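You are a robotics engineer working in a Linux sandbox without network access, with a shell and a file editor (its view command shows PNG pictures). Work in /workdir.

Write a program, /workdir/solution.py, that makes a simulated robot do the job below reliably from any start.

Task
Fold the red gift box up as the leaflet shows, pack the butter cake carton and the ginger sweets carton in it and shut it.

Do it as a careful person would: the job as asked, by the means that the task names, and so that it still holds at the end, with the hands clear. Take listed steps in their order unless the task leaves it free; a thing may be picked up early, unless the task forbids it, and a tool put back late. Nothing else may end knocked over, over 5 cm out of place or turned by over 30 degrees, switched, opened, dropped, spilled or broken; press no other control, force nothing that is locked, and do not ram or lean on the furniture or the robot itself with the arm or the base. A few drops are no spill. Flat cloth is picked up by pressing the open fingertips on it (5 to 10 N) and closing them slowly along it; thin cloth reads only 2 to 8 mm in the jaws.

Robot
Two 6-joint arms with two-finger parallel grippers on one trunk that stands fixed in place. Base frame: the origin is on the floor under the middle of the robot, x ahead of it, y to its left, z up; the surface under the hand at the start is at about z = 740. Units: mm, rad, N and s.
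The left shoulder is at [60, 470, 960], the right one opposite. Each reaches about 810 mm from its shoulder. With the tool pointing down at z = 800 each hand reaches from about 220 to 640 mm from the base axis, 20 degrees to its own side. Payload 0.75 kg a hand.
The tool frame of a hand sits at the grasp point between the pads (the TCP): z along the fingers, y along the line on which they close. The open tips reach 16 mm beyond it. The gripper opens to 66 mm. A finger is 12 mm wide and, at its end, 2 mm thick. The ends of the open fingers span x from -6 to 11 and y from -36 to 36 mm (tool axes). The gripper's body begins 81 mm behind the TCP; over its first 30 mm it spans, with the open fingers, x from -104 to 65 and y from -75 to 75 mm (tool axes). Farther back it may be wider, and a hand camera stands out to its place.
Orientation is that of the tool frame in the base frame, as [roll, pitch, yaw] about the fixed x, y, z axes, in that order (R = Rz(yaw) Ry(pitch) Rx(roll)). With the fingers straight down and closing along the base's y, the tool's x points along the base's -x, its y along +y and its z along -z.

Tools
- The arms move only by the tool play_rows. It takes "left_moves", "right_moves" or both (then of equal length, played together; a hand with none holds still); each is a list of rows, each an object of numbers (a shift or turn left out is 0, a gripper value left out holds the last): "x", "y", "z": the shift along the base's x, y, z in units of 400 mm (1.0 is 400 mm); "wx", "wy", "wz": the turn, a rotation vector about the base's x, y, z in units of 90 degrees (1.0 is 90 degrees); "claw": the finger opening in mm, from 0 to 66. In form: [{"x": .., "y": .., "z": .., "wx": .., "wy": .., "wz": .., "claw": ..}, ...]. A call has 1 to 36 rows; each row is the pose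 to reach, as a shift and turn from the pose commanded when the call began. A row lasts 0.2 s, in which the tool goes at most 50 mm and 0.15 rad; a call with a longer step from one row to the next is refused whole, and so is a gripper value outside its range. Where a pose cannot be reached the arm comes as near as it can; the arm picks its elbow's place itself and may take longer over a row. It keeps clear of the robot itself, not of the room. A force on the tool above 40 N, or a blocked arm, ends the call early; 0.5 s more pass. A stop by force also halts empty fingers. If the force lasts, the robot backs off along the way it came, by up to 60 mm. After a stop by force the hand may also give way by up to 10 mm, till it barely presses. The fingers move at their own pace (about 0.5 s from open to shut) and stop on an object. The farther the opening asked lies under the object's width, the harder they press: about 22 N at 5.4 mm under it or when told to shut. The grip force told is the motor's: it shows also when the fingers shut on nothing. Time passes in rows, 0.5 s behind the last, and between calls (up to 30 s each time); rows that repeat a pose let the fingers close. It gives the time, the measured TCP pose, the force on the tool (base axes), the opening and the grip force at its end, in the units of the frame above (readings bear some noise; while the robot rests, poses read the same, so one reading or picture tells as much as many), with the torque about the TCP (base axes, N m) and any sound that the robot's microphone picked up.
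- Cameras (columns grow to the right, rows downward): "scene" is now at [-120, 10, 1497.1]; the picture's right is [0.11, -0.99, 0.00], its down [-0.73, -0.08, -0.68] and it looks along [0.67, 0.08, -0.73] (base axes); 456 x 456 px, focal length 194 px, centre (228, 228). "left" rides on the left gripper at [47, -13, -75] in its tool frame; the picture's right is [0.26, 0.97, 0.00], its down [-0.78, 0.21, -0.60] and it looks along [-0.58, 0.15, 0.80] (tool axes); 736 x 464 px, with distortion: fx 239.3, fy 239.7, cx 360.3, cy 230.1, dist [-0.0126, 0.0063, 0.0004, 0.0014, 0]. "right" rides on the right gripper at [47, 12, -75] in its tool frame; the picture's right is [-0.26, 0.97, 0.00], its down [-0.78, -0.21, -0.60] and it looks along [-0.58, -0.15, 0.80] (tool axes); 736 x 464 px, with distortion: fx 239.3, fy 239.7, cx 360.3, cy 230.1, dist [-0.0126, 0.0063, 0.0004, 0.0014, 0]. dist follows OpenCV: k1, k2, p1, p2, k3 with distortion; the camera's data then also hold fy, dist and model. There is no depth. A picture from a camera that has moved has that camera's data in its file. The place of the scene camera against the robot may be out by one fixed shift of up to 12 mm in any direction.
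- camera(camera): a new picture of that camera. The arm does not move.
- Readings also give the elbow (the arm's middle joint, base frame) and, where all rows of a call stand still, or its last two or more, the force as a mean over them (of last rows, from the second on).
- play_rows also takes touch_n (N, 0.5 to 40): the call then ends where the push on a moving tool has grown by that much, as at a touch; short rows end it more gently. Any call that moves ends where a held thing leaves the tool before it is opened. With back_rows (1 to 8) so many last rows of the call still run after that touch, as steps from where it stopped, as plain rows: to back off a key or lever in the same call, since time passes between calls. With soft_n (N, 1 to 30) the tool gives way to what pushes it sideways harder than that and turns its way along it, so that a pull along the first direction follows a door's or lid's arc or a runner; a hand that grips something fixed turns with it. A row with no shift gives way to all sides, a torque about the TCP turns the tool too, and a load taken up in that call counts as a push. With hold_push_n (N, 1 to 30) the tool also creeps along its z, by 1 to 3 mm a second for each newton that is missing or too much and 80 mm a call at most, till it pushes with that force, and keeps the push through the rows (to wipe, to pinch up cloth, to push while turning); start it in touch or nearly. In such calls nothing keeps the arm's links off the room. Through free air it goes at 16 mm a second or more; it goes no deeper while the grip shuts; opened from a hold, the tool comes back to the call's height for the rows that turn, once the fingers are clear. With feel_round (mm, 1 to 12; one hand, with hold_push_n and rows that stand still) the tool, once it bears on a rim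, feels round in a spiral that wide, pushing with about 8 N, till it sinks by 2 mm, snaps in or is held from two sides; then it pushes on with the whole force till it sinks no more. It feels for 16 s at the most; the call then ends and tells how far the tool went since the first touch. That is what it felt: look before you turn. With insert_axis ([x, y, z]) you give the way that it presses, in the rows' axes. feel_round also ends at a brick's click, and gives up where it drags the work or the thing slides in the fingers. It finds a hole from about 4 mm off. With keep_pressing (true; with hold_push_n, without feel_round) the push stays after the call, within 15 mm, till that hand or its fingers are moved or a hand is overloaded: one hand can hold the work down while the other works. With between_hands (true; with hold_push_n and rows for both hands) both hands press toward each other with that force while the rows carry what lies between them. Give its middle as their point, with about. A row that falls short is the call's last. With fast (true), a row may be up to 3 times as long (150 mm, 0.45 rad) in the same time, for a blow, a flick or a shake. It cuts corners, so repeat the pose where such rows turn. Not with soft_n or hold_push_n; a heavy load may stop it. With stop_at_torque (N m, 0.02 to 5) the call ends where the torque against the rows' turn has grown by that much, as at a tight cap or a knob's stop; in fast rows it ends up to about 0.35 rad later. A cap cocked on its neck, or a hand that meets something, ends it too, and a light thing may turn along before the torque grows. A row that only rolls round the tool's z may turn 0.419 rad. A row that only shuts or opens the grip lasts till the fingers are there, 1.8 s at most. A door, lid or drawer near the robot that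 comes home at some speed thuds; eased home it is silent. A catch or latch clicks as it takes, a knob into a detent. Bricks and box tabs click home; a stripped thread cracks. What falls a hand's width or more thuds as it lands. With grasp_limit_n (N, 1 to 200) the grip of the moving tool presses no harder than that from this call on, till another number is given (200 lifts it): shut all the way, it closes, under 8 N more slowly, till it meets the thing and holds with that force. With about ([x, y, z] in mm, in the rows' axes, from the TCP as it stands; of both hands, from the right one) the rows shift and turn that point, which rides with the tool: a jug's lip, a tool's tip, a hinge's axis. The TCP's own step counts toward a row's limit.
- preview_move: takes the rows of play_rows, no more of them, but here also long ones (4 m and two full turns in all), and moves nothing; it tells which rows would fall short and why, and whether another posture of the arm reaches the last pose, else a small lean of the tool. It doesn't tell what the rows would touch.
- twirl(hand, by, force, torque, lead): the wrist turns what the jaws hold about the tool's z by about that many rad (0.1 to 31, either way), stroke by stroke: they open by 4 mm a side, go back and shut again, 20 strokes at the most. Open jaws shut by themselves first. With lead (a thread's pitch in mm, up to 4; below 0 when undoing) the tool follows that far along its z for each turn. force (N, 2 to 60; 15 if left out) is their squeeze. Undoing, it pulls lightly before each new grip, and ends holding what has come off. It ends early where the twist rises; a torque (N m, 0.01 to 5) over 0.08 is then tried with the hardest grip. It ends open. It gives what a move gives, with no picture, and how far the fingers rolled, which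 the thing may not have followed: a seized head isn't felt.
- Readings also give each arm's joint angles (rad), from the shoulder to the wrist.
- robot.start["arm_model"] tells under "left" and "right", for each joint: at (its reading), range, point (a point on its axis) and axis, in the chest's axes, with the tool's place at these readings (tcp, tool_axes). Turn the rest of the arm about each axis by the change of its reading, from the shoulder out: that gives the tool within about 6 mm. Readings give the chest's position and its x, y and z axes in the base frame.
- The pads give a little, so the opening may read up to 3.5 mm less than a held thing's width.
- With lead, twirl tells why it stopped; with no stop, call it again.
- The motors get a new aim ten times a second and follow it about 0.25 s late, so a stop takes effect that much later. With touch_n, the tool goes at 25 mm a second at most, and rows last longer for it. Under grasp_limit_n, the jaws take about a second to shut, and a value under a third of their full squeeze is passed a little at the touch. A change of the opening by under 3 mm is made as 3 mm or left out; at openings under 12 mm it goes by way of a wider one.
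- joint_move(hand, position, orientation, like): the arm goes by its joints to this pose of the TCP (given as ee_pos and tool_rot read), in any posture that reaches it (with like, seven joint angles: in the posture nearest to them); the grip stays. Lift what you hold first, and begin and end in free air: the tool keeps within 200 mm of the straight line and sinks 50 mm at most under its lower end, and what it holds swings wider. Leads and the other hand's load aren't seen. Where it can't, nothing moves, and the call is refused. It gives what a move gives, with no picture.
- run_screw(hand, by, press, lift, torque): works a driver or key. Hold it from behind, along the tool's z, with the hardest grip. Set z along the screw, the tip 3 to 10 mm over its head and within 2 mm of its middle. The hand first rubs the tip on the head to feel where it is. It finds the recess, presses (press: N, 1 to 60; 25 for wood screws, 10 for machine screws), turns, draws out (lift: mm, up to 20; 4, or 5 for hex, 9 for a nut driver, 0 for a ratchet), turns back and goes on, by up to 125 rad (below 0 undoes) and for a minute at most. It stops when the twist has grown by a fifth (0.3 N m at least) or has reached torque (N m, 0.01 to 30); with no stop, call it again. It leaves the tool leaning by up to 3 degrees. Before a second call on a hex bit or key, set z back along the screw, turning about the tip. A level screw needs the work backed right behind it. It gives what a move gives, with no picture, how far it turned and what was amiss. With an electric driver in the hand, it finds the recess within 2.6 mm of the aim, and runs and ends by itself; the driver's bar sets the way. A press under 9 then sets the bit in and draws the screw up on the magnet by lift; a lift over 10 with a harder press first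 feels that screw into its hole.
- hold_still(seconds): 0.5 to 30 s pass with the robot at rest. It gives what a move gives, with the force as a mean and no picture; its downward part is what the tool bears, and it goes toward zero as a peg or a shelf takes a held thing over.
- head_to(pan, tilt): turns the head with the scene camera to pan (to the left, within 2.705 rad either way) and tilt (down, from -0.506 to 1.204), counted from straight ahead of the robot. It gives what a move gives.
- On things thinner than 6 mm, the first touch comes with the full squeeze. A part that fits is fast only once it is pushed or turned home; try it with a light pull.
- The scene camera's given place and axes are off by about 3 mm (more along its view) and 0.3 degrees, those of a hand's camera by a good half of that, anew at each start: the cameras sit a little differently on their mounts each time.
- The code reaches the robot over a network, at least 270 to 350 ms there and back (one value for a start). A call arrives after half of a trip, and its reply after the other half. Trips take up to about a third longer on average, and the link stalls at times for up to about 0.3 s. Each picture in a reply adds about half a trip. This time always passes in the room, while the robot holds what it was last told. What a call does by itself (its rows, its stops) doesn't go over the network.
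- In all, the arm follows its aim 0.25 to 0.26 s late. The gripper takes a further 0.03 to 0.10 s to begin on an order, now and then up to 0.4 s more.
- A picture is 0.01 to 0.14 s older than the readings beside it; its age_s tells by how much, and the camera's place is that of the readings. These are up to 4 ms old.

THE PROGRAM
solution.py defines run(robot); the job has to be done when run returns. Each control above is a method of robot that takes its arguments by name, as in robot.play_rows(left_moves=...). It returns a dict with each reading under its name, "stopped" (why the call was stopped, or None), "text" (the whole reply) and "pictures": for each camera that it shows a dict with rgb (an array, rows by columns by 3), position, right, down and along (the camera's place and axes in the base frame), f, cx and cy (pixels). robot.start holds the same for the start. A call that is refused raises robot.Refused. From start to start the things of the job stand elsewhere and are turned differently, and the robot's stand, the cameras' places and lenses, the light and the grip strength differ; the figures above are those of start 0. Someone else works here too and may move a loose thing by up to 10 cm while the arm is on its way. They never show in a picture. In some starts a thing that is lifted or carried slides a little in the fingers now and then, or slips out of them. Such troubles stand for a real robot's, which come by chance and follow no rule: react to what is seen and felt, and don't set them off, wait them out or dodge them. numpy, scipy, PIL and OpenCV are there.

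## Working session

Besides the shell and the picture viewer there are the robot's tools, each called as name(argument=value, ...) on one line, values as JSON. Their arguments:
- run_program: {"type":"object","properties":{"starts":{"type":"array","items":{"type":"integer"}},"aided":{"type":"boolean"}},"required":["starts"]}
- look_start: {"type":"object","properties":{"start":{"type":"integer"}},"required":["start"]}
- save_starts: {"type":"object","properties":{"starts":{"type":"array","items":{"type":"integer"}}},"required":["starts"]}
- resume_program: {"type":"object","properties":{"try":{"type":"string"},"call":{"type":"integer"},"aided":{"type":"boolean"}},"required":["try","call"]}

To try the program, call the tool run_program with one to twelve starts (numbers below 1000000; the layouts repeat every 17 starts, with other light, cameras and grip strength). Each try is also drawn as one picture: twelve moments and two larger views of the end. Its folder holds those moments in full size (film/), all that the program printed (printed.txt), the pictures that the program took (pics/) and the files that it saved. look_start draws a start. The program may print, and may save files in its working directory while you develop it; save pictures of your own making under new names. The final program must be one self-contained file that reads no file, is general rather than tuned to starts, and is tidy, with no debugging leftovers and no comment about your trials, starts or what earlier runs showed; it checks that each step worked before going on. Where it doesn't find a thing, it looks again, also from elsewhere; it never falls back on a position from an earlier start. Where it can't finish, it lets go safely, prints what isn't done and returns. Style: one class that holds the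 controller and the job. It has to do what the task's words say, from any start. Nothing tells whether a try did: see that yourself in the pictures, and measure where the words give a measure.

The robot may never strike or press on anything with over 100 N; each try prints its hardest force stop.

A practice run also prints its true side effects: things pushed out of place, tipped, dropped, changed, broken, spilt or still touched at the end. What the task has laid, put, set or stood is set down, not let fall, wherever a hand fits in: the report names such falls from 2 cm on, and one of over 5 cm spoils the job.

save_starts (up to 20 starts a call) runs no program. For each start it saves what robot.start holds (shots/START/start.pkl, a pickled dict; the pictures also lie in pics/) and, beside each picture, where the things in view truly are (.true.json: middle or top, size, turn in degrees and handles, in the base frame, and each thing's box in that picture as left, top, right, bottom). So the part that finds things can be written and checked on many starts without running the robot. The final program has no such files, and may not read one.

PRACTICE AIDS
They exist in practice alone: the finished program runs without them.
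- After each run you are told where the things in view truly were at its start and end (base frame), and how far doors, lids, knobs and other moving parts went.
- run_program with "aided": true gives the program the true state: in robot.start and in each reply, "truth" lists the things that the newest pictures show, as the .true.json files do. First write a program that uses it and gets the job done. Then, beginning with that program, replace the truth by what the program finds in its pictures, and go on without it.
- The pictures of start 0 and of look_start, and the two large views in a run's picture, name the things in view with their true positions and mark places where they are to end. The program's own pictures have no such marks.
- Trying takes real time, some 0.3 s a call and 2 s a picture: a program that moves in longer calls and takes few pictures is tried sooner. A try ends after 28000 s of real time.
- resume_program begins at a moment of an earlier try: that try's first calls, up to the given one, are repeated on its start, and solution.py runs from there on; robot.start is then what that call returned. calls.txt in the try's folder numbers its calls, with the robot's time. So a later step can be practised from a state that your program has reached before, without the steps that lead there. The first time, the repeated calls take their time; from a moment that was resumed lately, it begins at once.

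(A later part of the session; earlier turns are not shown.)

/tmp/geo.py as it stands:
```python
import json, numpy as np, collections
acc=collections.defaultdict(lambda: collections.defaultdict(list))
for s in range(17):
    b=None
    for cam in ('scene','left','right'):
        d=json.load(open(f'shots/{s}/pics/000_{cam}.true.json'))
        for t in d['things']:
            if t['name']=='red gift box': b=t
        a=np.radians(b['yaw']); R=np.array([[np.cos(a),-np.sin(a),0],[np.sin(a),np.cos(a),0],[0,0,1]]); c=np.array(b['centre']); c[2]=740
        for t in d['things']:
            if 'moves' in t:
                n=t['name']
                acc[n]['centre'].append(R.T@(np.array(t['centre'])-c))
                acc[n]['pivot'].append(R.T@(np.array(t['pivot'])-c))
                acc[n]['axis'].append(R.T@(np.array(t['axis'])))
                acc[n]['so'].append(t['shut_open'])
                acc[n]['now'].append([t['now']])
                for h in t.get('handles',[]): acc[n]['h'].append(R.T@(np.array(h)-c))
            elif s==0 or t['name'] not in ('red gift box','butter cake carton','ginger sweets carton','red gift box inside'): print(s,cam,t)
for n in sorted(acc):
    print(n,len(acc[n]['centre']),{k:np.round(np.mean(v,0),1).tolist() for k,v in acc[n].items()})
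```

```bash
cd /workdir; cat dev/kin.py dev/geo.py dev/cal7.py dev/fake.py
```

```text
import numpy as np
from scipy.spatial.transform import Rotation as Rot
def Rz(a):
    c,s=np.cos(a),np.sin(a); return np.array([[c,-s,0],[s,c,0],[0,0,1.]])
def Ry(a):
    c,s=np.cos(a),np.sin(a); return np.array([[c,0,s],[0,1.,0],[-s,0,c]])
def Rx(a):
    c,s=np.cos(a),np.sin(a); return np.array([[1.,0,0],[0,c,-s],[0,s,c]])
rad=np.radians
SIGN={'left':-1,'right':1}
SH={'left':np.array([60,470,960.]),'right':np.array([60,-470,960.])}
LO=np.array([-3.054,-1.815,0.035,-3.054,-1.8326,-3.054]); HI=np.array([3.054,1.2217,3.1067,3.054,2.199,3.054])
DOWN=np.diag([-1.,1,-1])
def signed(h,q):
    s=SIGN[h]; return np.array([s*q[0],q[1],q[3],s*q[4],q[5],s*q[6]])
def chain(h,a):
    """points, axes of six joints, tcp, R"""
    P=[];A=[];p=SH[h].copy();R=np.eye(3)
    P.append(p);A.append(R[:,2]);R=R@Rz(a[0])
    P.append(p);A.append(R[:,1]);R=R@Ry(a[1]);p=p+R@[59.55,0,300]
    P.append(p);A.append(R[:,1]);R=R@Ry(a[2]);p=p+R@[0,0,300]
    P.append(p);A.append(R[:,2]);R=R@Rz(a[3])
    P.append(p);A.append(R[:,1]);R=R@Ry(a[4])
    P.append(p);A.append(R[:,2]);R=R@Rz(a[5]);p=p+R@[0,0,199.74]
    return np.array(P),np.array(A),p,R
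def fk(h,a): return chain(h,a)[2:]
def ik(h,p,R,flip=False):
    w=np.asarray(p,float)-R[:,2]*199.74-SH[h]
    a0=np.arctan2(w[1],w[0]); r=np.hypot(w[0],w[1]); d=np.hypot(r,w[2])
    L1=np.hypot(59.55,300); off=np.arctan2(59.55,300)
    c=(d*d-L1*L1-9e4)/(2*L1*300)
    if abs(c)>1: return None
    e=np.arccos(c)
    a1=np.arctan2(r,w[2])-np.arctan2(300*np.sin(e),L1+300*c)-off; a2=e+off
    M=(Rz(a0)@Ry(a1+a2)).T@R
    a4=np.arccos(np.clip(M[2,2],-1,1)); a3=np.arctan2(M[1,2],M[0,2]); a5=np.arctan2(M[2,1],-M[2,0])
    a=np.array([a0,a1,a2,a3,a4,a5])
    if flip: a[3:]=[a3-np.sign(a3)*np.pi,-a4,a5-np.sign(a5)*np.pi]
    return a
def wdist(h,p,R): return np.linalg.norm(np.asarray(p,float)-R[:,2]*199.74-SH[h])
def aim(az,tilt,roll=0):
    """fingers point down, leaned by tilt toward azimuth az; camera underneath at roll 0"""
    return Rz(rad(az))@Ry(-rad(tilt))@DOWN@Rz(rad(roll))
def rotvec(R): return Rot.from_matrix(R).as_rotvec()
def rotmat(v): return Rot.from_rotvec(v).as_matrix()
def _mir(h): return h+[(-x,y) for x,y in h[::-1]]
def _panels():
    P={'base':(None,(0,0),0,_mir([(93.3,-56.5),(93.3,56.5)])),
       'F':('base',(0,-1),56.5,_mir([(4,-109.3),(9,-113.2),(11,-119.5),(90,-119.5),(90,-56.5)])),
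       'B':('base',(0,1),56.5,_mir([(90,56.5),(90,119.6)])),
       'L':('B',(0,1),119.6,_mir([(82,119.6),(82,229.6)])),
       'T':('L',(0,1),229.6,_mir([(76.8,229.6),(76.8,267.4),(70.4,278),(59.4,283.6)]))}
    ear=[(90,58),(137,58),(141.8,63),(141.8,101),(117,115),(90,116.8)]
    for n,s in(('l',-1),('r',1)):
        f=lambda pts,t=1:[(s*x,t*y) for x,y in pts][::s*t]
        P[n+'fe']=('F',(s,0),90,f(ear,-1)); P[n+'be']=('B',(s,0),90,f(ear))
        P[n+'o']=('base',(s,0),93.3,f([(93.3,-56.6),(156.3,-56.6),(156.3,56.6),(93.3,56.6)]))
        P[n+'t']=(n+'o',(s,0),156.3,f([(156.3,-53.4),(163.1,-53.4),(163.1,53.4),(156.3,53.4)]))
        P[n+'i']=(n+'t',(s,0),163.1,f([(163.1,-53.4),(223.4,-50.5),(223.4,50.5),(163.1,53.4)]))
        P[n+'w']=('L',(s,0),82,f([(82,122.5),(90,123.3),(100.3,127.1),(114.5,138.7),(126.1,153.7),(135,167.8),(135,202.3),(82,221)]))
    return {k:(p,np.array([*d,0.]),r,np.array(o,float)) for k,(p,d,r,o) in P.items()}
PANELS=_panels()
def folded(ang):
    T={'base':(np.eye(3),np.array([0,0,1.5]))}
    for k,(p,d,r,o) in PANELS.items():
        if p:
            R=rotmat(np.cross(d,[0,0,1.])*rad(ang.get(k,0))); A,t=T[p]; T[k]=(A@R,t+A@(d*r-R@(d*r)))
    return T
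def on(k,ang,x,y,z=0):
    R,t=folded(ang)[k]; return R@[x,y,z]+t
def _block(x,y,z,step=9):
    g=np.stack(np.meshgrid(*[np.linspace(a,b,int(abs(b-a)/step)+2) for a,b in(x,y,z)],indexing='ij'),-1); m=np.ones(g.shape[:3],bool); m[1:-1,1:-1,1:-1]=False
    return g[m]
def hand_pts(h,claw):
    out={}
    for s,n in((1,'f+'),(-1,'f-')):
        out[n]=np.vstack([_block((np.interp(d,[0,65,90],[-2.5,-30,-35]),np.interp(d,[0,65,90],[8.5,24,25])),(s*(claw/2+.08*min(d,40)),s*(claw/2+np.interp(d,[0,48,70],[1,21,26]))),(15-d,15-d),5) for d in np.arange(0,91,3.)])
    c=12*SIGN[h]
    out['rail']=_block((-35,25),(-72,72),(-100,-75)); out['motor']=_block((-35,30),(-32,32),(-215,-100))
    out['cam']=_block((36,66),(c-16,c+16),(-100,-68)); out['d405']=np.vstack([_block((-110,-60),(-21,21),(-140,-95)),_block((-60,-35),(-15,15),(-135,-110))])
    return out
def poly_dist(o,q):
    a=o;e=np.roll(o,-1,0)-o; w=q[:,None,:2]-a; t=np.clip((w*e).sum(-1)/(e*e).sum(-1),0,1); d=np.linalg.norm(w-t[...,None]*e,axis=-1).min(1)
    y0=w[...,1];y1=y0-e[:,1]; cr=((y0>0)!=(y1>0))&((w[...,0]*e[:,1]-w[...,1]*e[:,0])*np.sign(e[:,1])<0)
    d[cr.sum(1)%2==1]=0
    return np.hypot(d,np.maximum(abs(q[:,2])-1.5,0))
def clearance(hands,ang,lim=10):
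    """hands: {h:(p,R,claw)} in box frame"""
    from scipy.spatial import cKDTree
    T=folded(ang); out=[]; al={}
    for h,(p,R,claw) in hands.items():
        H={n:q@R.T+p for n,q in hand_pts(h,claw).items()}; al[h]=np.vstack(list(H.values()))
        for n,q in H.items():
            if q[:,2].min()<lim: out.append(f'{h[0]}.{n}/table {q[:,2].min():.0f}')
            for k,(A,t) in T.items():
                d=poly_dist(PANELS[k][3],(q-t)@A).min()
                if d<lim: out.append(f'{h[0]}.{n}/{k} {d:.0f}')
    if len(al)==2: out.append('hands %.0f'%cKDTree(al['left']).query(al['right'])[0].min())
    return ', '.join(out)
_FP={}
def finger_pts(claw,f=0):
    k=(round(claw),f)
    if k not in _FP: H=hand_pts('left',claw); _FP[k]=np.vstack([H[n] for n,s in(('f+',1),('f-',-1)) if f in(0,s)])-[2.5,f*claw/2,15]
    return _FP[k]
def against(k,ang,x,y,R,claw=0,f=0,gap=0):
    """tip point such that the finger just touches the outer face of panel k near flat (x,y); also the inward normal"""
    A,t=folded(ang)[k]; q=finger_pts(claw,f)@R.T@A+[x,y,0]; z=q[:,2].copy(); q[:,2]=0
    z=z[poly_dist(PANELS[k][3],q)==0].max()
    return A@[x,y,-1.5-z-gap]+t,A[:,2]
CAL={'left':np.array([-0.59,0.41,-0.9,1.81,-0.12,-1.96,-0.63,-0.94,-3.03,-0.16,0.,-0.01]),'right':np.array([0.55,-0.22,-0.7,0.11,-1.42,0.14,1.69,1.06,1.03,-0.1,-0.08,-0.01])}
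KG=np.array([0,-0.02,0.26,-0.15,-0.14,-0.08])
def grav(h,a):
    Pp,A,p,R=chain(h,a); m=[(0.8,(Pp[1]+2*Pp[2])/3,1),(0.7,(Pp[2]+Pp[3])/2,2),(0.85,Pp[3]+R@[-15,0,85],5)]
    return np.array([sum(A[j]@np.cross(q-Pp[j],[0,0,-9.81e-3*w]) for w,q,l in m if l>=j) for j in range(6)])
def true_tool(h,last):
    a=ik(h,np.array(last[h+'_ee_pos']),Rot.from_euler('xyz',last[h+'_tool_rot']).as_matrix())
    return fk(h,a+rad(CAL[h][:6]+KG*grav(h,a)))
import sys,pickle,os,numpy as np
sys.path.insert(0,'/workdir'); os.makedirs('/tmp/fake',exist_ok=True); os.chdir('/tmp/fake'); open('log.txt','w')
import solution as S
from scipy.spatial import cKDTree
HP={}
def pts(h,p,R,c):
    k=(h,int(c/11))
    if k not in HP: HP[k]={n:q[::3] for n,q in S.hand_pts(h,c).items()}
    return {n:q@R.T+p for n,q in HP[k].items()}
class R:
    Refused=ValueError
    def __init__(s):
        import json
        s.start=pickle.load(open('/workdir/shots/7/start.pkl','rb')); s.start['truth']=json.load(open('/workdir/shots/7/pics/000_scene.true.json'))['things']
        s.r=dict(s.start); s.r['text']='time'; s.n=0; s.c={'left':66,'right':66}
        if S.STATE:
            st=pickle.loads(S.base64.b64decode(S.STATE)); s.r.update(st['last']); s.n=st['calls']; s.c={h:st['des'][h][2] for h in s.c}
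            for h in s.c: s.r[h+'_ee_pos']=st['cmd'][h][0]; s.r[h+'_tool_rot']=S.Rot.from_matrix(st['cmd'][h][1]).as_euler('xyz')
    def play_rows(s,**kw):
        s.r=dict(s.r); s.n+=1; tr={}
        for h in('left','right'):
            p0=np.array(s.r[h+'_ee_pos']);R0=S.Rot.from_euler('xyz',s.r[h+'_tool_rot']).as_matrix(); pp,RR=p0,R0; q=S.signed(h,s.r[h+'_joint angles']); lo=99
            if h+'_moves' not in kw: tr[h]=[(p0,R0,s.c[h])]*36; continue
            tr[h]=[]
            for r in kw[h+'_moves']:
                p=p0+400*np.array([r['x'],r['y'],r['z']]);Rr=S.rotmat(np.pi/2*np.array([r['wx'],r['wy'],r['wz']]))@R0
                assert np.linalg.norm(p-pp)<50 and np.linalg.norm(S.rotvec(Rr@RR.T))<.15,(np.linalg.norm(p-pp),np.linalg.norm(S.rotvec(Rr@RR.T)))
                pp,RR=p,Rr; q=S.Dev.near(None,h,p,Rr,q); lo=min(lo,abs(q[4])); s.c[h]=r['claw']; tr[h].append((p,Rr,r['claw']))
            if lo<.12: print(s.n,'near singular',h,np.degrees(lo).round())
            g=S.SIGN[h]; s.r[h+'_ee_pos']=p;s.r[h+'_tool_rot']=S.Rot.from_matrix(Rr).as_euler('xyz'); s.r[h+'_joint angles']=[g*q[0],q[1],0,q[2],g*q[3],q[4],g*q[5]]
        worst={}
        for i,(a,b) in enumerate(zip(tr['left'],tr['right'])):
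            A=pts('left',*a);B=pts('right',*b); T=cKDTree(np.vstack(list(B.values()))); names=np.concatenate([[n]*len(q) for n,q in B.items()])
            for n,q in A.items():
                d,j=T.query(q,distance_upper_bound=9)
                if d.min()<9: k=f'l.{n}/r.{names[j[d.argmin()]]}'; worst[k]=min(worst.get(k,(99,)),(round(d.min()),i))
            for h,H in(('l',A),('r',B)):
                for n,q in H.items():
                    d=np.hypot(np.maximum(q[:,0]-173,0),np.maximum(q[:,2]-833,0)).min()
                    if d<10: k=f'{h}.{n}/platform'; worst[k]=min(worst.get(k,(99,)),(round(d),i))
                    d=q[:,2].min()-740
                    if d<6 and n[0]!='f': k=f'{h}.{n}/table'; worst[k]=min(worst.get(k,(99,)),(round(d),i))
        if worst: print(s.n,worst)
        return s.r
    def joint_move(s,hand,position,orientation,like):
        s.n+=1; s.r=dict(s.r); s.r[hand+'_ee_pos']=position; s.r[hand+'_tool_rot']=orientation; s.r[hand+'_joint angles']=like; return s.r
    def __getattr__(s,n):
        def f(**k): s.n+=1; return dict(s.r)
        return f
S.run(R()); print('ok',[l for l in open('log.txt') if 'fast' in l])
```

```bash
cd /workdir; cat runs/062_start7/log.txt; cat dev/e38.py; echo; grep -n "def shut" -A22 runs/062_start7/solution.py 2>/dev/null | head -40; ls runs/062_start7 | head -30
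```

```text
275 20 R [ 66.3  30.4 152.9] e [ 0.3  0.5 -3.8] F [-6 13 -7] | [0 0 2] -95 t0 L=20
276 28 R [ 66.4  21.7 148.3] e [ 1.5  1.7 -0.4] F [-4 12 -5] | [0 0 2] -95 t0 L=26
277  L [-78.4 -38.2  82. ] e [ 0.6 -3.2 -3. ] F [ 3  8 -9] | [-2 -3  2] -96 t0 L=24 lo=90
279 54 R [ 55.2   7.7 105. ] e [-0.1 -2.8 -3.1] F [ 3 -1 -4] | [ -2 -33   1] -107 t0 L=9
def run(robot):
    d=Dev(robot); P=d.P; d.frame(); h='right'
    Rp=d.B@Rx(rad(7))@aim(180,6,0); Q=lambda y,z,cl:(d.c+d.B@[0,y,z+10]-Rp@TIP,Rp,cl,TIP,np.zeros(3))
    d.go(right=[Q(-3,76,0),Q(4,46,0),Q(6,30,0)],v=8,tag='set'); d.go(right=[Q(6,30,54)]*3+[Q(-3,72,54),Q(-25,85,40)],v=12,tag='out'); log(d.things['ginger sweets carton'])
    ridge(d,'right',10); ridge(d,'left',10); c0=d.c.copy(); y0=d.things['red gift box']['yaw']; W={h:[] for h in HANDS}
    for f in np.linspace(0,1,8):
        d.c=c0*(1-f)+f*np.array([367,-3,740]); d.B=Rz(rad(y0*(1-f)-90*f))
        for h in HANDS: W[h].append(P(*M(h,[-78,-15,70],0,70,0,56,F=(0,0,-8))))
    d.go(**W,v=8,tag='drag'); d.frame(); log(d.c); up(d,'left',60,quiet=True); up(d,'right',30,quiet=True); d.frame(); ridge(d,'right')
    tuck(d,'left'); d.pic('scene'); d.frame(); wing(d,'left'); d.pic('scene'); d.pic('left')
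    up(d,'right',60,quiet=True); d.frame(); ridge(d,'left',y=-22); wing(d,'right'); d.pic('scene'); d.pic('right')

359:def shut(d):
360-    def A(L,gap=0,N=0,dp=(0,0,0),a=None):
361-        a0,x,az,t=kf([(-15,98,66,195,80),(25,92,66,195,75),(55,60,55,190,55),(90,60,55,180,45)],L); a=a or a0
362-        p,n=against('L',{'B':90,'L':L},x,119.6+a,aim(az,t,0),gap=gap); return d.P(p+dp+[0,0,3],az,t,0,F=n*N)
363-    def B(L,T,r=42,gap=0,N=0,dp=(0,0,0)):
364-        p,n=against('T',{'B':90,'L':L,'T':T},-25,229.6+r,aim(40,65,0),gap=gap); return d.P(p+dp,40,65,0,F=n*N)
365-    L=d.ang['L']; T=d.ang['T']
366-    d.go(right=[A(L,12,dp=(70,0,0)),A(L,12)],quiet=True); d.go(right=[A(a,N=1) for a in(-10,0,10,20)],v=7,tag=20); d.go(right=A(28,N=1),v=5,tag=28)
367-    up(d,'left',15); d.go(left=d.P([-150,-50,110],0,65,0),quiet=True)
368-    d.go(right=[A(a,N=2) for a in(35,45,54)],v=7,tag=54); d.pic('scene')
369-    d.go(left=[B(54,T,gap=15,dp=(-50,-20,10)),B(54,T,gap=15)],quiet=True)
370-    d.go(left=[B(54,a,N=2) for a in(70,80,90,100)],v=6,tag=100); d.go(left=[B(54,a,N=3) for a in(110,118)],v=5,tag=118)
371-    d.go(right=[A(a,N=3) for a in(60,66,72)],v=3,tag=72); d.pic('scene')
372-    d.go(left=B(54,118,dp=(-20,-40,10)),tag='off'); d.go(right=[A(a,N=4) for a in(80,88)],v=3,tag=88)
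373-    d.go(right=[A(90,N=8)]*2,v=3,tag=90); d.pic('scene')
374-    Q=lambda z,N=0:d.P([-20,-46,z],20,45,0,F=(0,0,-N))
375-    d.go(left=[Q(110),Q(75)],quiet=True)
376-    for N in(4,9,15): d.go(left=[Q(69,N)]*2,v=3,tag=N)
377-    up(d,'right',60); up(d,'left',60); d.wait(3); d.pic('scene')
378-STATE='gASV+y8AAAAAAAB9lCiMBGxhc3SUfZQojAdzdG9wcGVklE6MBHRleHSUWG8DAAB0aW1lOiA2NjUuMQpsZWZ0X2VlX3BvczogWzM3Ny4yLCAxMDEuMiwgODIxLjNdCmxlZnRfdG9vbF9yb3Q6IFszLjA4NywgMS4yMzgsIDEuNDRdCmxlZnRfY29udGFjdF9mb3JjZTogWy01LjUsIDYuMiwgMjMuNF0KbGVmdF90b3JxdWU6IFstMC4xLCAwLjI5LCAtMC4yXQpsZWZ0X2dyaXBwZXJfd2lkdGg6IDU0LjgKbGVmdF9ncmlwcGVyX2ZvcmNlOiAwLjEKbGVmdF9qb2ludCBhbmdsZXM6IFswLjQ5OSwgMC42OTUsIDAuMCwgMS45NjMsIDEuNzkyLCAxLjA3OSwgLTIuNjYyXQpsZWZ0X2VsYm93OiBbMjY5LjEsIDM1NS45LCAxMTUyLjFdCnJpZ2h0X2VlX3BvczogWzQyMi4zLCAtMTcwLjEsIDg3MS4yXQpyaWdodF90b29sX3JvdDogWzEuNTA4LCAxLjMwOSwgMi45NzldCnJpZ2h0X2NvbnRhY3RfZm9yY2U6IFs4LjQsIDMuNiwgLTkuMF0KcmlnaHRfdG9ycXVlOiBbLTAuMjQsIDAuMDgsIC0wLjE3XQpyaWdodF9ncmlwcGVyX3dpZHRoOiA0NS4yCnJpZ2h0X2dyaXBwZXJfZm9yY2U6IDAuMwpyaWdodF9qb2ludCBhbmdsZXM6IFswLjI4OCwgMC43MjMsIDAuMCwgMi4wMzIsIDEuOTM5LCAxLjQ0MiwgLTIuNTJdCnJpZ2h0X2VsYm93OiBbMjkzLjIsIC00MDEuMCwgMTE0Ni4wXQpsZWZ0IGpvaW50cyBhbGxvdyBhIHR1cm4gYWJvdXQgdGhlIHRvb2wncyB6IG9mOiBbMC4zNDksIC01LjU4NV0KcmlnaHQgam9pbnRzIGFsbG93IGEgdHVybiBhYm91dCB0aGUgdG9vbCdzIHogb2Y6IFs1LjU4NSwgLTAuNTI0XQpjaGVzdCBwb3NpdGlvbjogWy0wLjIsIDAuMywgOTYwLjBdCmNoZXN0IGF4ZXM6IFtbMS4wLCAwLjAsIDAuMDAwNF0sIFswLjAsIDEuMCwgLTAuMDAwMV0sIFstMC4wMDA0LCAwLjAwMDEsIDEuMF1dCmhlYWQgcGFuLCB0aWx0OiBbMC4wMDIsIDEuMF2UjAR0aW1llEdAhMjMzMzMzYwLbGVmdF9lZV9wb3OUXZQoR0B3kzMzMzMzR0BZTMzMzMzNR0CJqmZmZmZmZYwNbGVmdF90b29sX3JvdJRdlChHQAiyLQ5WBBlHP/PO2RaHKwJHP/cKPXCj1wpljBJsZWZ0X2NvbnRhY3RfZm9yY2WUXZQoR8AWAAAAAAAAR0AYzMzMzMzNR0A3ZmZmZmZmZYwLbGVmdF90b3JxdWWUXZQoR7+5mZmZmZmaRz/Sj1wo9cKPR7/JmZmZmZmaZYwSbGVmdF9ncmlwcGVyX3dpZHRolEdAS2ZmZmZmZowSbGVmdF9ncmlwcGVyX2ZvcmNllEc/uZmZmZmZmowRbGVmdF9qb2ludCBhbmdsZXOUXZQoRz/f752yLQ5WRz/mPXCj1wo9RwAAAAAAAAAARz//aHKwIMScRz/8rAgxJul5Rz/xQ5WBBiTdR8AFS8an752yZYwKbGVmdF9lbGJvd5RdlChHQHDRmZmZmZpHQHY+ZmZmZmZHQJIAZmZmZmZljAxyaWdodF9lZV9wb3OUXZQoR0B6ZMzMzMzNR8BlQzMzMzMzR0CLOZmZmZmaZYwOcmlnaHRfdG9vbF9yb3SUXZQoRz/4IMSbpeNURz/08an752yLR0AH1P3ztkWiZYwTcmlnaHRfY29udGFjdF9mb3JjZZRdlChHQCDMzMzMzM1HQAzMzMzMzM1HwCIAAAAAAABljAxyaWdodF90b3JxdWWUXZQoR7/OuFHrhR64Rz+0euFHrhR7R7/Fwo9cKPXDZYwTcmlnaHRfZ3JpcHBlcl93aWR0aJRHQEaZmZmZmZqME3JpZ2h0X2dyaXBwZXJfZm9yY2WURz/T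MzMzMzMzjBJyaWdodF9qb2ludCBhbmdsZXOUXZQoRz/SbpeNT987Rz/nItDlYEGJRwAAAAAAAAAAR0AAQYk3S8aoRz//BiTdLxqgRz/3Em6XjU/fR8AEKPXCj1wpZYwLcmlnaHRfZWxib3eUXZQoR0ByUzMzMzMzR8B5EAAAAAAAR0CR6AAAAAAAZYwubGVmdCBqb2ludHMgYWxsb3cgYSB0dXJuIGFib3V0IHRoZSB0b29sJ3MgeiBvZpRdlChHP9ZWBBiTdLxHwBZXCj1wo9dljC9yaWdodCBqb2ludHMgYWxsb3cgYSB0dXJuIGFib3V0IHRoZSB0b29sJ3MgeiBvZpRdlChHQBZXCj1wo9dHv+DEm6XjU/hljA5jaGVzdCBwb3NpdGlvbpRdlChHv8mZmZmZmZpHP9MzMzMzMzNHQI4AAAAAAABljApjaGVzdCBheGVzlF2UKF2UKEc/8AAAAAAAAEcAAAAAAAAAAEc/Ojbi6xxDLWVdlChHAAAAAAAAAABHP/AAAAAAAABHvxo24uscQy1lXZQoR786NuLrHEMtRz8aNuLrHEMtRz/wAAAAAAAAZWWMDmhlYWQgcGFuLCB0aWx0lF2UKEc/YGJN0vGp/Ec/8AAAAAAAAGWMBXRydXRolF2UKH2UKIwEbmFtZZSMDHJlZCBnaWZ0IGJveJSMBmNlbnRyZZRdlChHQHgAAAAAAABHQBgAAAAAAABHQIcoAAAAAABljARzaXpllF2UKEdAZ0AAAAAAAEdAXEAAAAAAAEdACAAAAAAAAGWMA3lhd5RHwFfAAAAAAACMBHRpbHSUSwCMCmZvb3RfdG9wX3qUXZQoR0CHIAAAAAAAR0CHOAAAAAAAZXV9lChoM4wSYnV0dGVyIGNha2UgY2FydG9ulGg1XZQoR0B4UAAAAAAAR0AAAAAAAAAAR0CHiAAAAAAAZWg3XZQoR0BbgAAAAAAAR0BIAAAAAAAAR0A0AAAAAAAAZWg5R8BYQAAAAAAAaDpLAGg7XZQoR0CHOAAAAAAAR0CH2AAAAAAAZXV9lChoM4wTcmVkIGdpZnQgYm94IGluc2lkZZSMA3RvcJRdlChHQHhAAAAAAABHQBgAAAAAAABHQIc4AAAAAABlaDddlChHQGHAAAAAAABHQFWAAAAAAABlaDlHwFfAAAAAAAB1fZQoaDOMFGdpbmdlciBzd2VldHMgY2FydG9ulGg1XZQoR0B4UAAAAAAAR0AYAAAAAAAAR0CIIAAAAAAAZWg3XZQoR0BVQAAAAAAAR0BIAAAAAAAAR0AyAAAAAAAAZWg5R8BXgAAAAAAAaDpLAGg7XZQoR0CH2AAAAAAAR0CIaAAAAAAAZXV9lChoM4wacmVkIGdpZnQgYm94IGxlZnQgd2FsbCB0b3CUaDVdlChHQHiQAAAAAABHQFfAAAAAAABHQIkgAAAAAABljAVtb3Zlc5SMBXR1cm5zlIwEYXhpc5RdlChHP/AAAAAAAABHv7cKPXCj1wpHAAAAAAAAAABljAVwaXZvdJRdlChHQHiQAAAAAABHQFiAAAAAAABHQIkgAAAAAABljANub3eUR0BXjMzMzMzNjAlzaHV0X29wZW6UXZQoR0BWgAAAAAAARwAAAAAAAAAAZXV9lChoM4wbcmVkIGdpZnQgYm94IGxlZnQgZnJvbnQgZWFylGg1XZQoR0B2kAAAAAAAR0BYgAAAAAAAR0CIIAAAAAAAZYwHaGFuZGxlc5RdlF2UKEdAd8AAAAAAAEdAWEAAAAAAAEdAiAAAAAAAAGVhaE+MBXR1cm5zlGhRXZQoRz+EeuFHrhR7RwAAAAAAAAAAR7/wAAAAAAAAZWhTXZQoR0B1AAAAAAAAR0BZQAAAAAAAR0CIMAAAAAAAZWhVR0BWjMzMzMzNaFZdlChHQFaAAAAAAABHAAAAAAAAAABldX2UKGgzjBxyZWQgZ2lmdCBib3ggbGVmdCBvdXRlciB3YWxslGg1XZQoR0B4kAAAAAAAR0BYwAAAAAAAR0CIKAAAAAAAZWhPjAV0dXJuc5RoUV2UKEc/8AAAAAAAAEe/two9cKPXCkcAAAAAAAAAAGVoU12UKEdAeJAAAAAAAEdAWMAAAAAAAEdAhygAAAAAAGVoVUdAVpmZmZmZmmhWXZQoR0BWgAAAAAAARwAAAAAAAAAAZXV9lChoM4wccmVkIGdpZnQgYm94IGxlZnQgaW5uZXIgd2FsbJRoNV2UKEdAeIAAAAAAAEdAVwAAAAAAAEdAiCgAAAAAAGVoW12UXZQoR0B4gAAAAAAAR0BXAAAAAAAAR0CHcAAAAAAAZWFoT4wFdHVybnOUaFFdlChHP/AAAAAAAABHv7cKPXCj1wpHAAAAAAAAAABlaFNdlChHQHiAAAAAAABHQFcA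AAAAAABHQIkgAAAAAABlaFVHQFVzMzMzMzNoVl2UKEdAVoAAAAAAAEcAAAAAAAAAAGV1fZQoaDOMGnJlZCBnaWZ0IGJveCBsZWZ0IGJhY2sgZWFylGg1XZQoR0B6gAAAAAAAR0BXAAAAAAAAR0CIGAAAAAAAZWhbXZRdlChHQHlAAAAAAABHQFeAAAAAAABHQIf4AAAAAABlYWhPjAV0dXJuc5RoUV2UKEe/hHrhR64Ue0cAAAAAAAAAAEc/8AAAAAAAAGVoU12UKEdAfBAAAAAAAEdAVoAAAAAAAEdAiDAAAAAAAGVoVUdAVozMzMzMzWhWXZQoR0BWgAAAAAAARwAAAAAAAAAAZXV9lChoM4wacmVkIGdpZnQgYm94IGxlZnQgbGlkIHdpbmeUaDVdlChHQHtwAAAAAABHQFSAAAAAAABHQIsAAAAAAABlaFtdlF2UKEdAekAAAAAAAEdAVMAAAAAAAEdAi4gAAAAAAGVhaE+MBXR1cm5zlGhRXZQoRz/QAAAAAAAAR7+UeuFHrhR7Rz/vCj1wo9cKZWhTXZQoR0B80AAAAAAAR0BUQAAAAAAAR0CKwAAAAAAAZWhVR0BW+ZmZmZmaaFZdlChHQFaAAAAAAABHAAAAAAAAAABldX2UKGgzjBtyZWQgZ2lmdCBib3ggcmlnaHQgbGlkIHdpbmeUaDVdlChHQHqAAAAAAABHwFQAAAAAAABHQIsAAAAAAABlaFtdlF2UKEdAeVAAAAAAAEfAU0AAAAAAAEdAi4gAAAAAAGVhaE+MBXR1cm5zlGhRXZQoR7/QAAAAAAAARz+UeuFHrhR7R7/vCj1wo9cKZWhTXZQoR0B74AAAAAAAR8BUgAAAAAAAR0CKwAAAAAAAZWhVR0BWzMzMzMzNaFZdlChHQFaAAAAAAABHAAAAAAAAAABldX2UKGgzjBdyZWQgZ2lmdCBib3ggZnJvbnQgd2FsbJRoNV2UKEdAdIAAAAAAAEdAJgAAAAAAAEdAiCgAAAAAAGVoT4wFdHVybnOUaFFdlChHP7cKPXCj1wpHP/AAAAAAAABHAAAAAAAAAABlaFNdlChHQHSAAAAAAABHQCYAAAAAAABHQIcoAAAAAABlaFVHQFZgAAAAAABoVl2UKEdAVoAAAAAAAEcAAAAAAAAAAGV1fZQoaDOMG3JlZCBnaWZ0IGJveCByaWdodCB3YWxsIHRvcJRoNV2UKEdAd4AAAAAAAEfAVQAAAAAAAEdAiSAAAAAAAGVoT4wFdHVybnOUaFFdlChHv/AAAAAAAABHP7cKPXCj1wpHAAAAAAAAAABlaFNdlChHQHdwAAAAAABHwFXAAAAAAABHQIkoAAAAAABlaFVHQFeAAAAAAABoVl2UKEdAVoAAAAAAAEcAAAAAAAAAAGV1fZQoaDOMG3JlZCBnaWZ0IGJveCByaWdodCBiYWNrIGVhcpRoNV2UKEdAeXAAAAAAAEfAVcAAAAAAAEdAiBgAAAAAAGVoW12UXZQoR0B4MAAAAAAAR8BVQAAAAAAAR0CH+AAAAAAAZWFoT4wFdHVybnOUaFFdlChHP4R64UeuFHtHAAAAAAAAAABHv/AAAAAAAABlaFNdlChHQHsAAAAAAABHwFZAAAAAAABHQIgwAAAAAABlaFVHQFZgAAAAAABoVl2UKEdAVoAAAAAAAEcAAAAAAAAAAGV1fZQoaDOMFnJlZCBnaWZ0IGJveCBiYWNrIHdhbGyUaDVdlChHQHuAAAAAAABHP/AAAAAAAABHQIgoAAAAAABlaE+MBXR1cm5zlGhRXZQoR7+3Cj1wo9cKR7/wAAAAAAAARwAAAAAAAAAAZWhTXZQoR0B7gAAAAAAARz/wAAAAAAAAR0CHKAAAAAAAZWhVR0BWmZmZmZmaaFZdlChHQFaAAAAAAABHAAAAAAAAAABldX2UKGgzjB1yZWQgZ2lmdCBib3ggcmlnaHQgb3V0ZXIgd2FsbJRoNV2UKEdAd3AAAAAAAEfAVcAAAAAAAEdAiCgAAAAAAGVoT4wFdHVybnOUaFFdlChHv/AAAAAAAABHP7cKPXCj1wpHAAAAAAAAAABlaFNdlChHQHdwAAAAAABHwFXAAAAAAABHQIcwAAAAAABlaFVHQFZmZmZmZmZoVl2UKEdAVoAAAAAAAEcAAAAAAAAAAGV1ZXWMBWNhbGxzlE0QAYwBbpRLAIwDYW5nlH2UKIwCcm+UR0BWZmZmZmZmjAJydJRHQFeAAAAAAACMA3JiZZRHQFZgAAAAAACMA3JmZZRHQFZgAAAAAACMAnJplEdAVVMzMzMzM4wBQpRHQFaZmZmZmZqMAUaUR0BWYAAAAAAAjAJsb5RHQFaZmZmZmZqMAmx0lEdAV4zMzMzMzYwCbGmUR0BVczMzMzMzjANsZmWU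R0BWjMzMzMzNjAJyd5RHQFbMzMzMzM2MA2xiZZRHQFaMzMzMzM2MAmx3lEdAVvmZmZmZmowBTJRHwC3MzMzMzM2MAVSUR0BO8zMzMzMzdYwGdGhpbmdzlH2UKIwMcmVkIGdpZnQgYm94lH2UKIwEbmFtZZSMDHJlZCBnaWZ0IGJveJSMBmNlbnRyZZRdlChHQHgAAAAAAABHQBgAAAAAAABHQIcoAAAAAABljARzaXpllF2UKEdAZ0AAAAAAAEdAXEAAAAAAAEdACAAAAAAAAGWMA3lhd5RHwFfAAAAAAACMBHRpbHSUSwCMCmZvb3RfdG9wX3qUXZQoR0CHIAAAAAAAR0CHOAAAAAAAZXWMEmJ1dHRlciBjYWtlIGNhcnRvbpR9lChoyowSYnV0dGVyIGNha2UgY2FydG9ulGjMXZQoR0B4UAAAAAAAR0AAAAAAAAAAR0CHiAAAAAAAZWjOXZQoR0BbgAAAAAAAR0BIAAAAAAAAR0A0AAAAAAAAZWjQR8BYQAAAAAAAaNFLAGjSXZQoR0CHOAAAAAAAR0CH2AAAAAAAZXWMBmluc2lkZZR9lChoyowTcmVkIGdpZnQgYm94IGluc2lkZZSMA3RvcJRdlChHQHhAAAAAAABHQBgAAAAAAABHQIc4AAAAAABlaM5dlChHQGHAAAAAAABHQFWAAAAAAABlaNBHwFfAAAAAAAB1jBRnaW5nZXIgc3dlZXRzIGNhcnRvbpR9lChoyowUZ2luZ2VyIHN3ZWV0cyBjYXJ0b26UaMxdlChHQHhQAAAAAABHQBgAAAAAAABHQIggAAAAAABlaM5dlChHQFVAAAAAAABHQEgAAAAAAABHQDIAAAAAAABlaNBHwFeAAAAAAABo0UsAaNJdlChHQIfYAAAAAABHQIhoAAAAAABldYwQcmlnaHQgb3V0ZXIgd2FsbJR9lChoyowdcmVkIGdpZnQgYm94IHJpZ2h0IG91dGVyIHdhbGyUaMxdlChHQHdwAAAAAABHwFXAAAAAAABHQIgoAAAAAABljAVtb3Zlc5SMBXR1cm5zlIwEYXhpc5RdlChHv/AAAAAAAABHP7cKPXCj1wpHAAAAAAAAAABljAVwaXZvdJRdlChHQHdwAAAAAABHwFXAAAAAAABHQIcwAAAAAABljANub3eUR0BWZmZmZmZmjAlzaHV0X29wZW6UXZQoR0BWgAAAAAAARwAAAAAAAAAAZXWMDnJpZ2h0IHdhbGwgdG9wlH2UKGjKjBtyZWQgZ2lmdCBib3ggcmlnaHQgd2FsbCB0b3CUaMxdlChHQHeAAAAAAABHwFUAAAAAAABHQIkgAAAAAABlaOqMBXR1cm5zlGjsXZQoR7/wAAAAAAAARz+3Cj1wo9cKRwAAAAAAAAAAZWjuXZQoR0B3cAAAAAAAR8BVwAAAAAAAR0CJKAAAAAAAZWjwR0BXgAAAAAAAaPFdlChHQFaAAAAAAABHAAAAAAAAAABldYwOcmlnaHQgYmFjayBlYXKUfZQoaMqMG3JlZCBnaWZ0IGJveCByaWdodCBiYWNrIGVhcpRozF2UKEdAeXAAAAAAAEfAVcAAAAAAAEdAiBgAAAAAAGWMB2hhbmRsZXOUXZRdlChHQHhAAAAAAABHwFVAAAAAAABHQIf4AAAAAABlYWjqjAV0dXJuc5Ro7F2UKEc/hHrhR64Ue0cAAAAAAAAAAEe/8AAAAAAAAGVo7l2UKEdAewAAAAAAAEfAVkAAAAAAAEdAiDAAAAAAAGVo8EdAVmAAAAAAAGjxXZQoR0BWgAAAAAAARwAAAAAAAAAAZXWMD3JpZ2h0IGZyb250IGVhcpR9lCiMBG5hbWWUjBxyZWQgZ2lmdCBib3ggcmlnaHQgZnJvbnQgZWFylIwGY2VudHJllF2UKEdAdfAAAAAAAEfASIAAAAAAAEdAiCAAAAAAAGWMB2hhbmRsZXOUXZRdlChHQHcgAAAAAABHwEoAAAAAAABHQIgAAAAAAABlYYwFbW92ZXOUjAV0dXJuc5SMBGF4aXOUXZQoR7+EeuFHrhR7RwAAAAAAAAAARz/wAAAAAAAAZYwFcGl2b3SUXZQoR0B0YAAAAAAAR8BGgAAAAAAAR0CIMAAAAAAAZYwDbm93lEdAVmAAAAAAAIwJc2h1dF9vcGVulF2UKEdAVoAAAAAAAEcAAAAAAAAAAGV1jBByaWdodCBpbm5lciB3YWxslH2UKIwEbmFtZZSMHXJlZCBnaWZ0IGJveCByaWdodCBpbm5lciB3YWxslIwGY2VudHJllF2UKEdAd4AAAAAAAEfAVAAAAAAAAEdAiCgAAAAAAGWMB2hhbmRsZXOUXZRdlChHQHeAAAAAAABHwFPAAAAAAABHQIdwAAAAAABlYYwFbW92ZXOUjAV0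dXJuc5SMBGF4aXOUXZQoR7/wAAAAAAAARz+5mZmZmZmaRwAAAAAAAAAAZYwFcGl2b3SUXZQoR0B3gAAAAAAAR8BUAAAAAAAAR0CJIAAAAAAAZYwDbm93lEdAVVMzMzMzM4wJc2h1dF9vcGVulF2UKEdAVoAAAAAAAEcAAAAAAAAAAGV1jAliYWNrIHdhbGyUfZQoaMqMFnJlZCBnaWZ0IGJveCBiYWNrIHdhbGyUaMxdlChHQHuAAAAAAABHP/AAAAAAAABHQIgoAAAAAABlaOqMBXR1cm5zlGjsXZQoR7+3Cj1wo9cKR7/wAAAAAAAARwAAAAAAAAAAZWjuXZQoR0B7gAAAAAAARz/wAAAAAAAAR0CHKAAAAAAAZWjwR0BWmZmZmZmaaPFdlChHQFaAAAAAAABHAAAAAAAAAABldYwKZnJvbnQgd2FsbJR9lChoyowXcmVkIGdpZnQgYm94IGZyb250IHdhbGyUaMxdlChHQHSAAAAAAABHQCYAAAAAAABHQIgoAAAAAABlaOqMBXR1cm5zlGjsXZQoRz+3Cj1wo9cKRz/wAAAAAAAARwAAAAAAAAAAZWjuXZQoR0B0gAAAAAAAR0AmAAAAAAAAR0CHKAAAAAAAZWjwR0BWYAAAAAAAaPFdlChHQFaAAAAAAABHAAAAAAAAAABldYwPbGVmdCBvdXRlciB3YWxslH2UKGjKjBxyZWQgZ2lmdCBib3ggbGVmdCBvdXRlciB3YWxslGjMXZQoR0B4kAAAAAAAR0BYwAAAAAAAR0CIKAAAAAAAZWjqjAV0dXJuc5Ro7F2UKEc/8AAAAAAAAEe/two9cKPXCkcAAAAAAAAAAGVo7l2UKEdAeJAAAAAAAEdAWMAAAAAAAEdAhygAAAAAAGVo8EdAVpmZmZmZmmjxXZQoR0BWgAAAAAAARwAAAAAAAAAAZXWMDWxlZnQgd2FsbCB0b3CUfZQoaMqMGnJlZCBnaWZ0IGJveCBsZWZ0IHdhbGwgdG9wlGjMXZQoR0B4kAAAAAAAR0BXwAAAAAAAR0CJIAAAAAAAZWjqjAV0dXJuc5Ro7F2UKEc/8AAAAAAAAEe/two9cKPXCkcAAAAAAAAAAGVo7l2UKEdAeJAAAAAAAEdAWIAAAAAAAEdAiSAAAAAAAGVo8EdAV4zMzMzMzWjxXZQoR0BWgAAAAAAARwAAAAAAAAAAZXWMD2xlZnQgaW5uZXIgd2FsbJR9lChoyowccmVkIGdpZnQgYm94IGxlZnQgaW5uZXIgd2FsbJRozF2UKEdAeIAAAAAAAEdAVwAAAAAAAEdAiCgAAAAAAGVo/12UXZQoR0B4gAAAAAAAR0BXAAAAAAAAR0CHcAAAAAAAZWFo6owFdHVybnOUaOxdlChHP/AAAAAAAABHv7cKPXCj1wpHAAAAAAAAAABlaO5dlChHQHiAAAAAAABHQFcAAAAAAABHQIkgAAAAAABlaPBHQFVzMzMzMzNo8V2UKEdAVoAAAAAAAEcAAAAAAAAAAGV1jA5sZWZ0IGZyb250IGVhcpR9lCiMBG5hbWWUjBtyZWQgZ2lmdCBib3ggbGVmdCBmcm9udCBlYXKUjAZjZW50cmWUXZQoR0B2kAAAAAAAR0BYgAAAAAAAR0CIIAAAAAAAZYwHaGFuZGxlc5RdlF2UKEdAd8AAAAAAAEdAWEAAAAAAAEdAiAAAAAAAAGVhjAVtb3Zlc5SMBXR1cm5zlIwEYXhpc5RdlChHP4R64UeuFHtHAAAAAAAAAABHv/AAAAAAAABljAVwaXZvdJRdlChHQHUAAAAAAABHQFlAAAAAAABHQIgwAAAAAABljANub3eUR0BWjMzMzMzNjAlzaHV0X29wZW6UXZQoR0BWgAAAAAAARwAAAAAAAAAAZXWMDnJpZ2h0IGxpZCB3aW5nlH2UKGjKjBtyZWQgZ2lmdCBib3ggcmlnaHQgbGlkIHdpbmeUaMxdlChHQHqAAAAAAABHwFQAAAAAAABHQIsAAAAAAABlaP9dlF2UKEdAeVAAAAAAAEfAU0AAAAAAAEdAi4gAAAAAAGVhaOqMBXR1cm5zlGjsXZQoR7/QAAAAAAAARz+UeuFHrhR7R7/vCj1wo9cKZWjuXZQoR0B74AAAAAAAR8BUgAAAAAAAR0CKwAAAAAAAZWjwR0BWzMzMzMzNaPFdlChHQFaAAAAAAABHAAAAAAAAAABldYwNbGVmdCBiYWNrIGVhcpR9lChoyowacmVkIGdpZnQgYm94IGxlZnQgYmFjayBlYXKUaMxdlChHQHqAAAAAAABHQFcAAAAAAABHQIgYAAAAAABlaP9dlF2UKEdAeUAAAAAAAEdAV4AAAAAAAEdAh/gAAAAAAGVhaOqMBXR1cm5zlGjsXZQoR7+EeuFHrhR7RwAA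AAAAAAAARz/wAAAAAAAAZWjuXZQoR0B8EAAAAAAAR0BWgAAAAAAAR0CIMAAAAAAAZWjwR0BWjMzMzMzNaPFdlChHQFaAAAAAAABHAAAAAAAAAABldYwNbGVmdCBsaWQgd2luZ5R9lChoyowacmVkIGdpZnQgYm94IGxlZnQgbGlkIHdpbmeUaMxdlChHQHtwAAAAAABHQFSAAAAAAABHQIsAAAAAAABlaP9dlF2UKEdAekAAAAAAAEdAVMAAAAAAAEdAi4gAAAAAAGVhaOqMBXR1cm5zlGjsXZQoRz/QAAAAAAAAR7+UeuFHrhR7Rz/vCj1wo9cKZWjuXZQoR0B80AAAAAAAR0BUQAAAAAAAR0CKwAAAAAAAZWjwR0BW+ZmZmZmaaPFdlChHQFaAAAAAAABHAAAAAAAAAABldYwDbGlklH2UKGjKjBByZWQgZ2lmdCBib3ggbGlklGjMXZQoR0B8YAAAAAAAR7/wAAAAAAAAR0CK0AAAAAAAZWjqjAV0dXJuc5Ro7F2UKEe/two9cKPXCke/8AAAAAAAAEcAAAAAAAAAAGVo7l2UKEdAe4AAAAAAAEc/8AAAAAAAAEdAiSAAAAAAAGVo8EfALczMzMzMzWjxXZQoR0BWgAAAAAAARwAAAAAAAAAAZXWMCXR1Y2sgZmxhcJR9lCiMBG5hbWWUjBZyZWQgZ2lmdCBib3ggdHVjayBmbGFwlIwGY2VudHJllF2UKEdAe0AAAAAAAEc/8AAAAAAAAEdAjRAAAAAAAGWMB2hhbmRsZXOUXZRdlChHQHpAAAAAAABHQAgAAAAAAABHQI1wAAAAAABlYYwFbW92ZXOUjAV0dXJuc5SMBGF4aXOUXZQoR7+3Cj1wo9cKR7/wAAAAAAAARwAAAAAAAAAAZYwFcGl2b3SUXZQoR0B8oAAAAAAAR7/wAAAAAAAAR0CMiAAAAAAAZYwDbm93lEdATvMzMzMzM4wJc2h1dF9vcGVulF2UKEdAVoAAAAAAAEcAAAAAAAAAAGV1jBVncmVlbiB0b2RkbGVyIHQtc2hpcnSUfZQojARuYW1llIwVZ3JlZW4gdG9kZGxlciB0LXNoaXJ0lIwGY2VudHJllF2UKEdAeQAAAAAAAEdAg1gAAAAAAEdAh9AAAAAAAGWMB2Nvcm5lcnOUXZQoXZQoR0B1kAAAAAAAR0CACAAAAAAAR0CHcAAAAAAAZV2UKEdAfrAAAAAAAEdAg1AAAAAAAEdAh/AAAAAAAGVdlChHQHoQAAAAAABHQIa4AAAAAABHQIdgAAAAAABlXZQoR0ByUAAAAAAAR0CCyAAAAAAAR0CHiAAAAAAAZWWMBXRvcF96lEdAiQgAAAAAAIwLb3duX2Nvcm5lcnOUXZQoXZQoR0B70AAAAAAAR0CBoAAAAAAAR0CHoAAAAAAAZV2UKEdAeeAAAAAAAEdAgbAAAAAAAEdAhygAAAAAAGVdlChHQHrQAAAAAABHQIN4AAAAAABHQIcoAAAAAABlXZQoR0BygAAAAAAAR0CBsAAAAAAAR0CHKAAAAAAAZWWMCWxpZXNfb3BlbpRHP81wo9cKPXGMBG5lY2uUXZQoR0B4AAAAAAAAR0CEcAAAAAAAR0CHQAAAAAAAZXV1jANjbWSUfZQojARsZWZ0lIwWbnVtcHkuX2NvcmUubXVsdGlhcnJheZSMDF9yZWNvbnN0cnVjdJSTlIwFbnVtcHmUjAduZGFycmF5lJOUSwCFlEMBYpSHlFKUKEsBSwOFlGq6AQAAjAVkdHlwZZSTlIwCZjiUiYiHlFKUKEsDjAE8lE5OTkr/////Sv////9LAHSUYolDGKVVZp8qbXdAkis/ZvtYWkCJIgo3KBKJQJR0lGJquQEAAGq8AQAASwCFlGq+AQAAh5RSlChLAUsDSwOGlGrGAQAAiUNIG4AZMOk8oT9c8YMuNubvP+rbbPJBYLK/GLzANWU01z9uT+nyp0C0vy8SlI8Ft+2/bGXPU5jN7b9gIUG/JXR1P9eGz4VVTde/lHSUYoaUjAVyaWdodJRquQEAAGq8AQAASwCFlGq+AQAAh5RSlChLAUsDhZRqxgEAAIlDGDLGB2+oi3pA/LeK5tJpZcDNzKb/HsyLQJR0lGJquQEAAGq8AQAASwCFlGq+AQAAh5RSlChLAUsDSwOGlGrGAQAAiUNITfJxfwIazL+kgsGhVg3vv5662Ob6z7k/J4g12tt2rT+kbW++Rx23P2orcmHo0O8/FqfTiTgq7786RAZryq7MP6Puq9k4caI/lHSUYoaUdYwDZGVzlH2UKGq2AQAAKGq5AQAAarwBAABLAIWUar4BAACHlFKUKEsBSwOFlGrGAQAAiUMYYfGlEIY6d0DfHaarkQJZQDP2wxXWi4lAlHSUYmq5AQAAarwB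AABLAIWUar4BAACHlFKUKEsBSwNLA4aUasYBAACJQ0jhChwh702iP8Zn+JQf0+8/eVKXwj8lub8tMRjq9cTVP3JXPJtgwrq/dvlnrcrn7b8bLVJC9hHuvwAAAAAAAAAA9wuKdKjj1b+UdJRiSzhquQEAAGq8AQAASwCFlGq+AQAAh5RSlChLAUsDhZRqxgEAAIlDGAAAAAAAAARAAAAAAAAAAAAAAAAAAAAuQJR0lGJquQEAAGq8AQAASwCFlGq+AQAAh5RSlChLAUsDhZRqxgEAAIlDGAAAAAAAAAAAAAAAAAAAAAAAAAAAAAAqwJR0lGJ0lGrSAQAAKGq5AQAAarwBAABLAIWUar4BAACHlFKUKEsBSwOFlGrGAQAAiUMYp5NdALaIekAA6YqvENZkwODp/8ZAQYtAlHSUYmq5AQAAarwBAABLAIWUar4BAACHlFKUKEsBSwNLA4aUasYBAACJQ0jX3wrTgd/Pv8slhEaez+6/e1c8m2DCuj/4qfBAysyaP9AEPjst6Lk/xmf4lB/T7z8O9KPCEPvuv3cdP9o5BtA/B1wUMyamkbyUdJRiarcBAACMBnNjYWxhcpSTlGrGAQAAQwgAAAAAAABHQJSGlFKUarkBAABqvAEAAEsAhZRqvgEAAIeUUpQoSwFLA4WUasYBAACJQxgAAAAAAAAEQAAAAAAAADdAAAAAAAAALkCUdJRiarkBAABqvAEAAEsAhZRqvgEAAIeUUpQoSwFLA4WUasYBAACJQxgAAAAAAAAAAAAAAAAAAAAAAAAAAAAAAACUdJRidJR1jAVzbGFja5R9lChqtgEAAGq5AQAAarwBAABLAIWUar4BAACHlFKUKEsBSwaFlGrDAQAAjAJmOJSJiIeUUpQoSwNqxwEAAE5OTkr/////Sv////9LAHSUYolDMAAAAAAAAPC/AAAAAAAA8D8AAAAAAADwvwAAAAAAAPC/AAAAAAAA8D8AAAAAAADwP5R0lGJq0gEAAGq5AQAAarwBAABLAIWUar4BAACHlFKUKEsBSwaFlGohAgAAiUMwAAAAAAAA8L8AAAAAAADwvwAAAAAAAPA/AAAAAAAA8L8AAAAAAADwPwAAAAAAAPC/lHSUYnWMBGJpYXOUfZQoarYBAABquQEAAGq8AQAASwCFlGq+AQAAh5RSlChLAUsGhZRqIQIAAIlDMAAAAAAAAAAAAAAAAAAAAAAAAAAAAAAAAAAAAAAAAAAAAAAAAAAAAAAAAAAAAAAAAJR0lGJq0gEAAGq5AQAAarwBAABLAIWUar4BAACHlFKUKEsBSwaFlGohAgAAiUMwAAAAAAAAAAAAAAAAAAAAAAAAAAAAAAAAAAAAAAAAAAAAAAAAAAAAAAAAAAAAAAAAlHSUYnWMAXGUfZQoarYBAABquQEAAGq8AQAASwCFlGq+AQAAh5RSlChLAUsGhZRqxgEAAIlDMDmsIgH8K+C/hkBf6+li5j/TbV89xU//PxkXoemrJPy/Q/u4iNU98T9YlUUITA8FQJR0lGJq0gEAAGq5AQAAarwBAABLAIWUar4BAACHlFKUKEsBSwaFlGrGAQAAiUMwT3m8Lpbr0j8ea3kEddDmP+2ysMoQMgBA43rVp+gR/z8kJVZyq6v2P2+6sEwnGwTAlHSUYnWMBHNlZW6UXZQojAJsdJSMAmxvlIwCbGmUjANsYmWUjAJsd5SMAnJ3lGi8jAJydJSMA3JiZZRou4wCcm+UaMRljAFjlGq5AQAAarwBAABLAIWUar4BAACHlFKUKEsBSwOFlGrGAQAAiUMYAAAAAAAAeEAAAAAAAAAcQAAAAAAAIIdAlHSUYmi7arkBAABqvAEAAEsAhZRqvgEAAIeUUpQoSwFLA0sDhpRqxgEAAIlDSHJXPJtgwrq/xmf4lB/T7z8AAAAAAAAAAMZn+JQf0++/clc8m2DCur8AAAAAAAAAAAAAAAAAAAAAAAAAAAAAAAAAAAAAAADwP5R0lGKMBHRvbGSUfZQoaLxHQFZMzMzMzM1ou0dAVqzMzMzMzWjER8AjzMzMzMzNjANsZmWUR0BWbMzMzMzNjANsYmWUR0BWgAAAAAAAjAJsb5RHQFaZmZmZmZqMAmx0lEdAV2zMzMzMzYwCbGmUR0BVYAAAAAAAjAJsd5RHQFcAAAAAAACMA3JmZZRHQFZmZmZmZmaMA3JiZZRHQFaAAAAAAACMAnJ3lEdAVszMzMzMzYwCcnSUR0BXgAAAAAAAjAJyaZRHQFVZmZmZmZqMAnJvlEdAVmZmZmZmZmjFR0BPMzMzMzMzdXUu'
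379-def run(robot):
380-    d=Dev(robot); P=d.P; d.frame()
381-    I=lambda z,N=0,y=-35,c=30:P([-79,y,z],0,70,0,c,F=(0,0,-N))
calls.txt
film
film.png
log.txt
p280_scene.pkl
pics
printed.txt
s273.st
s274.st
s275.st
s276.st
s277.st
s278.st
s279.st
s280.st
solution.py
```

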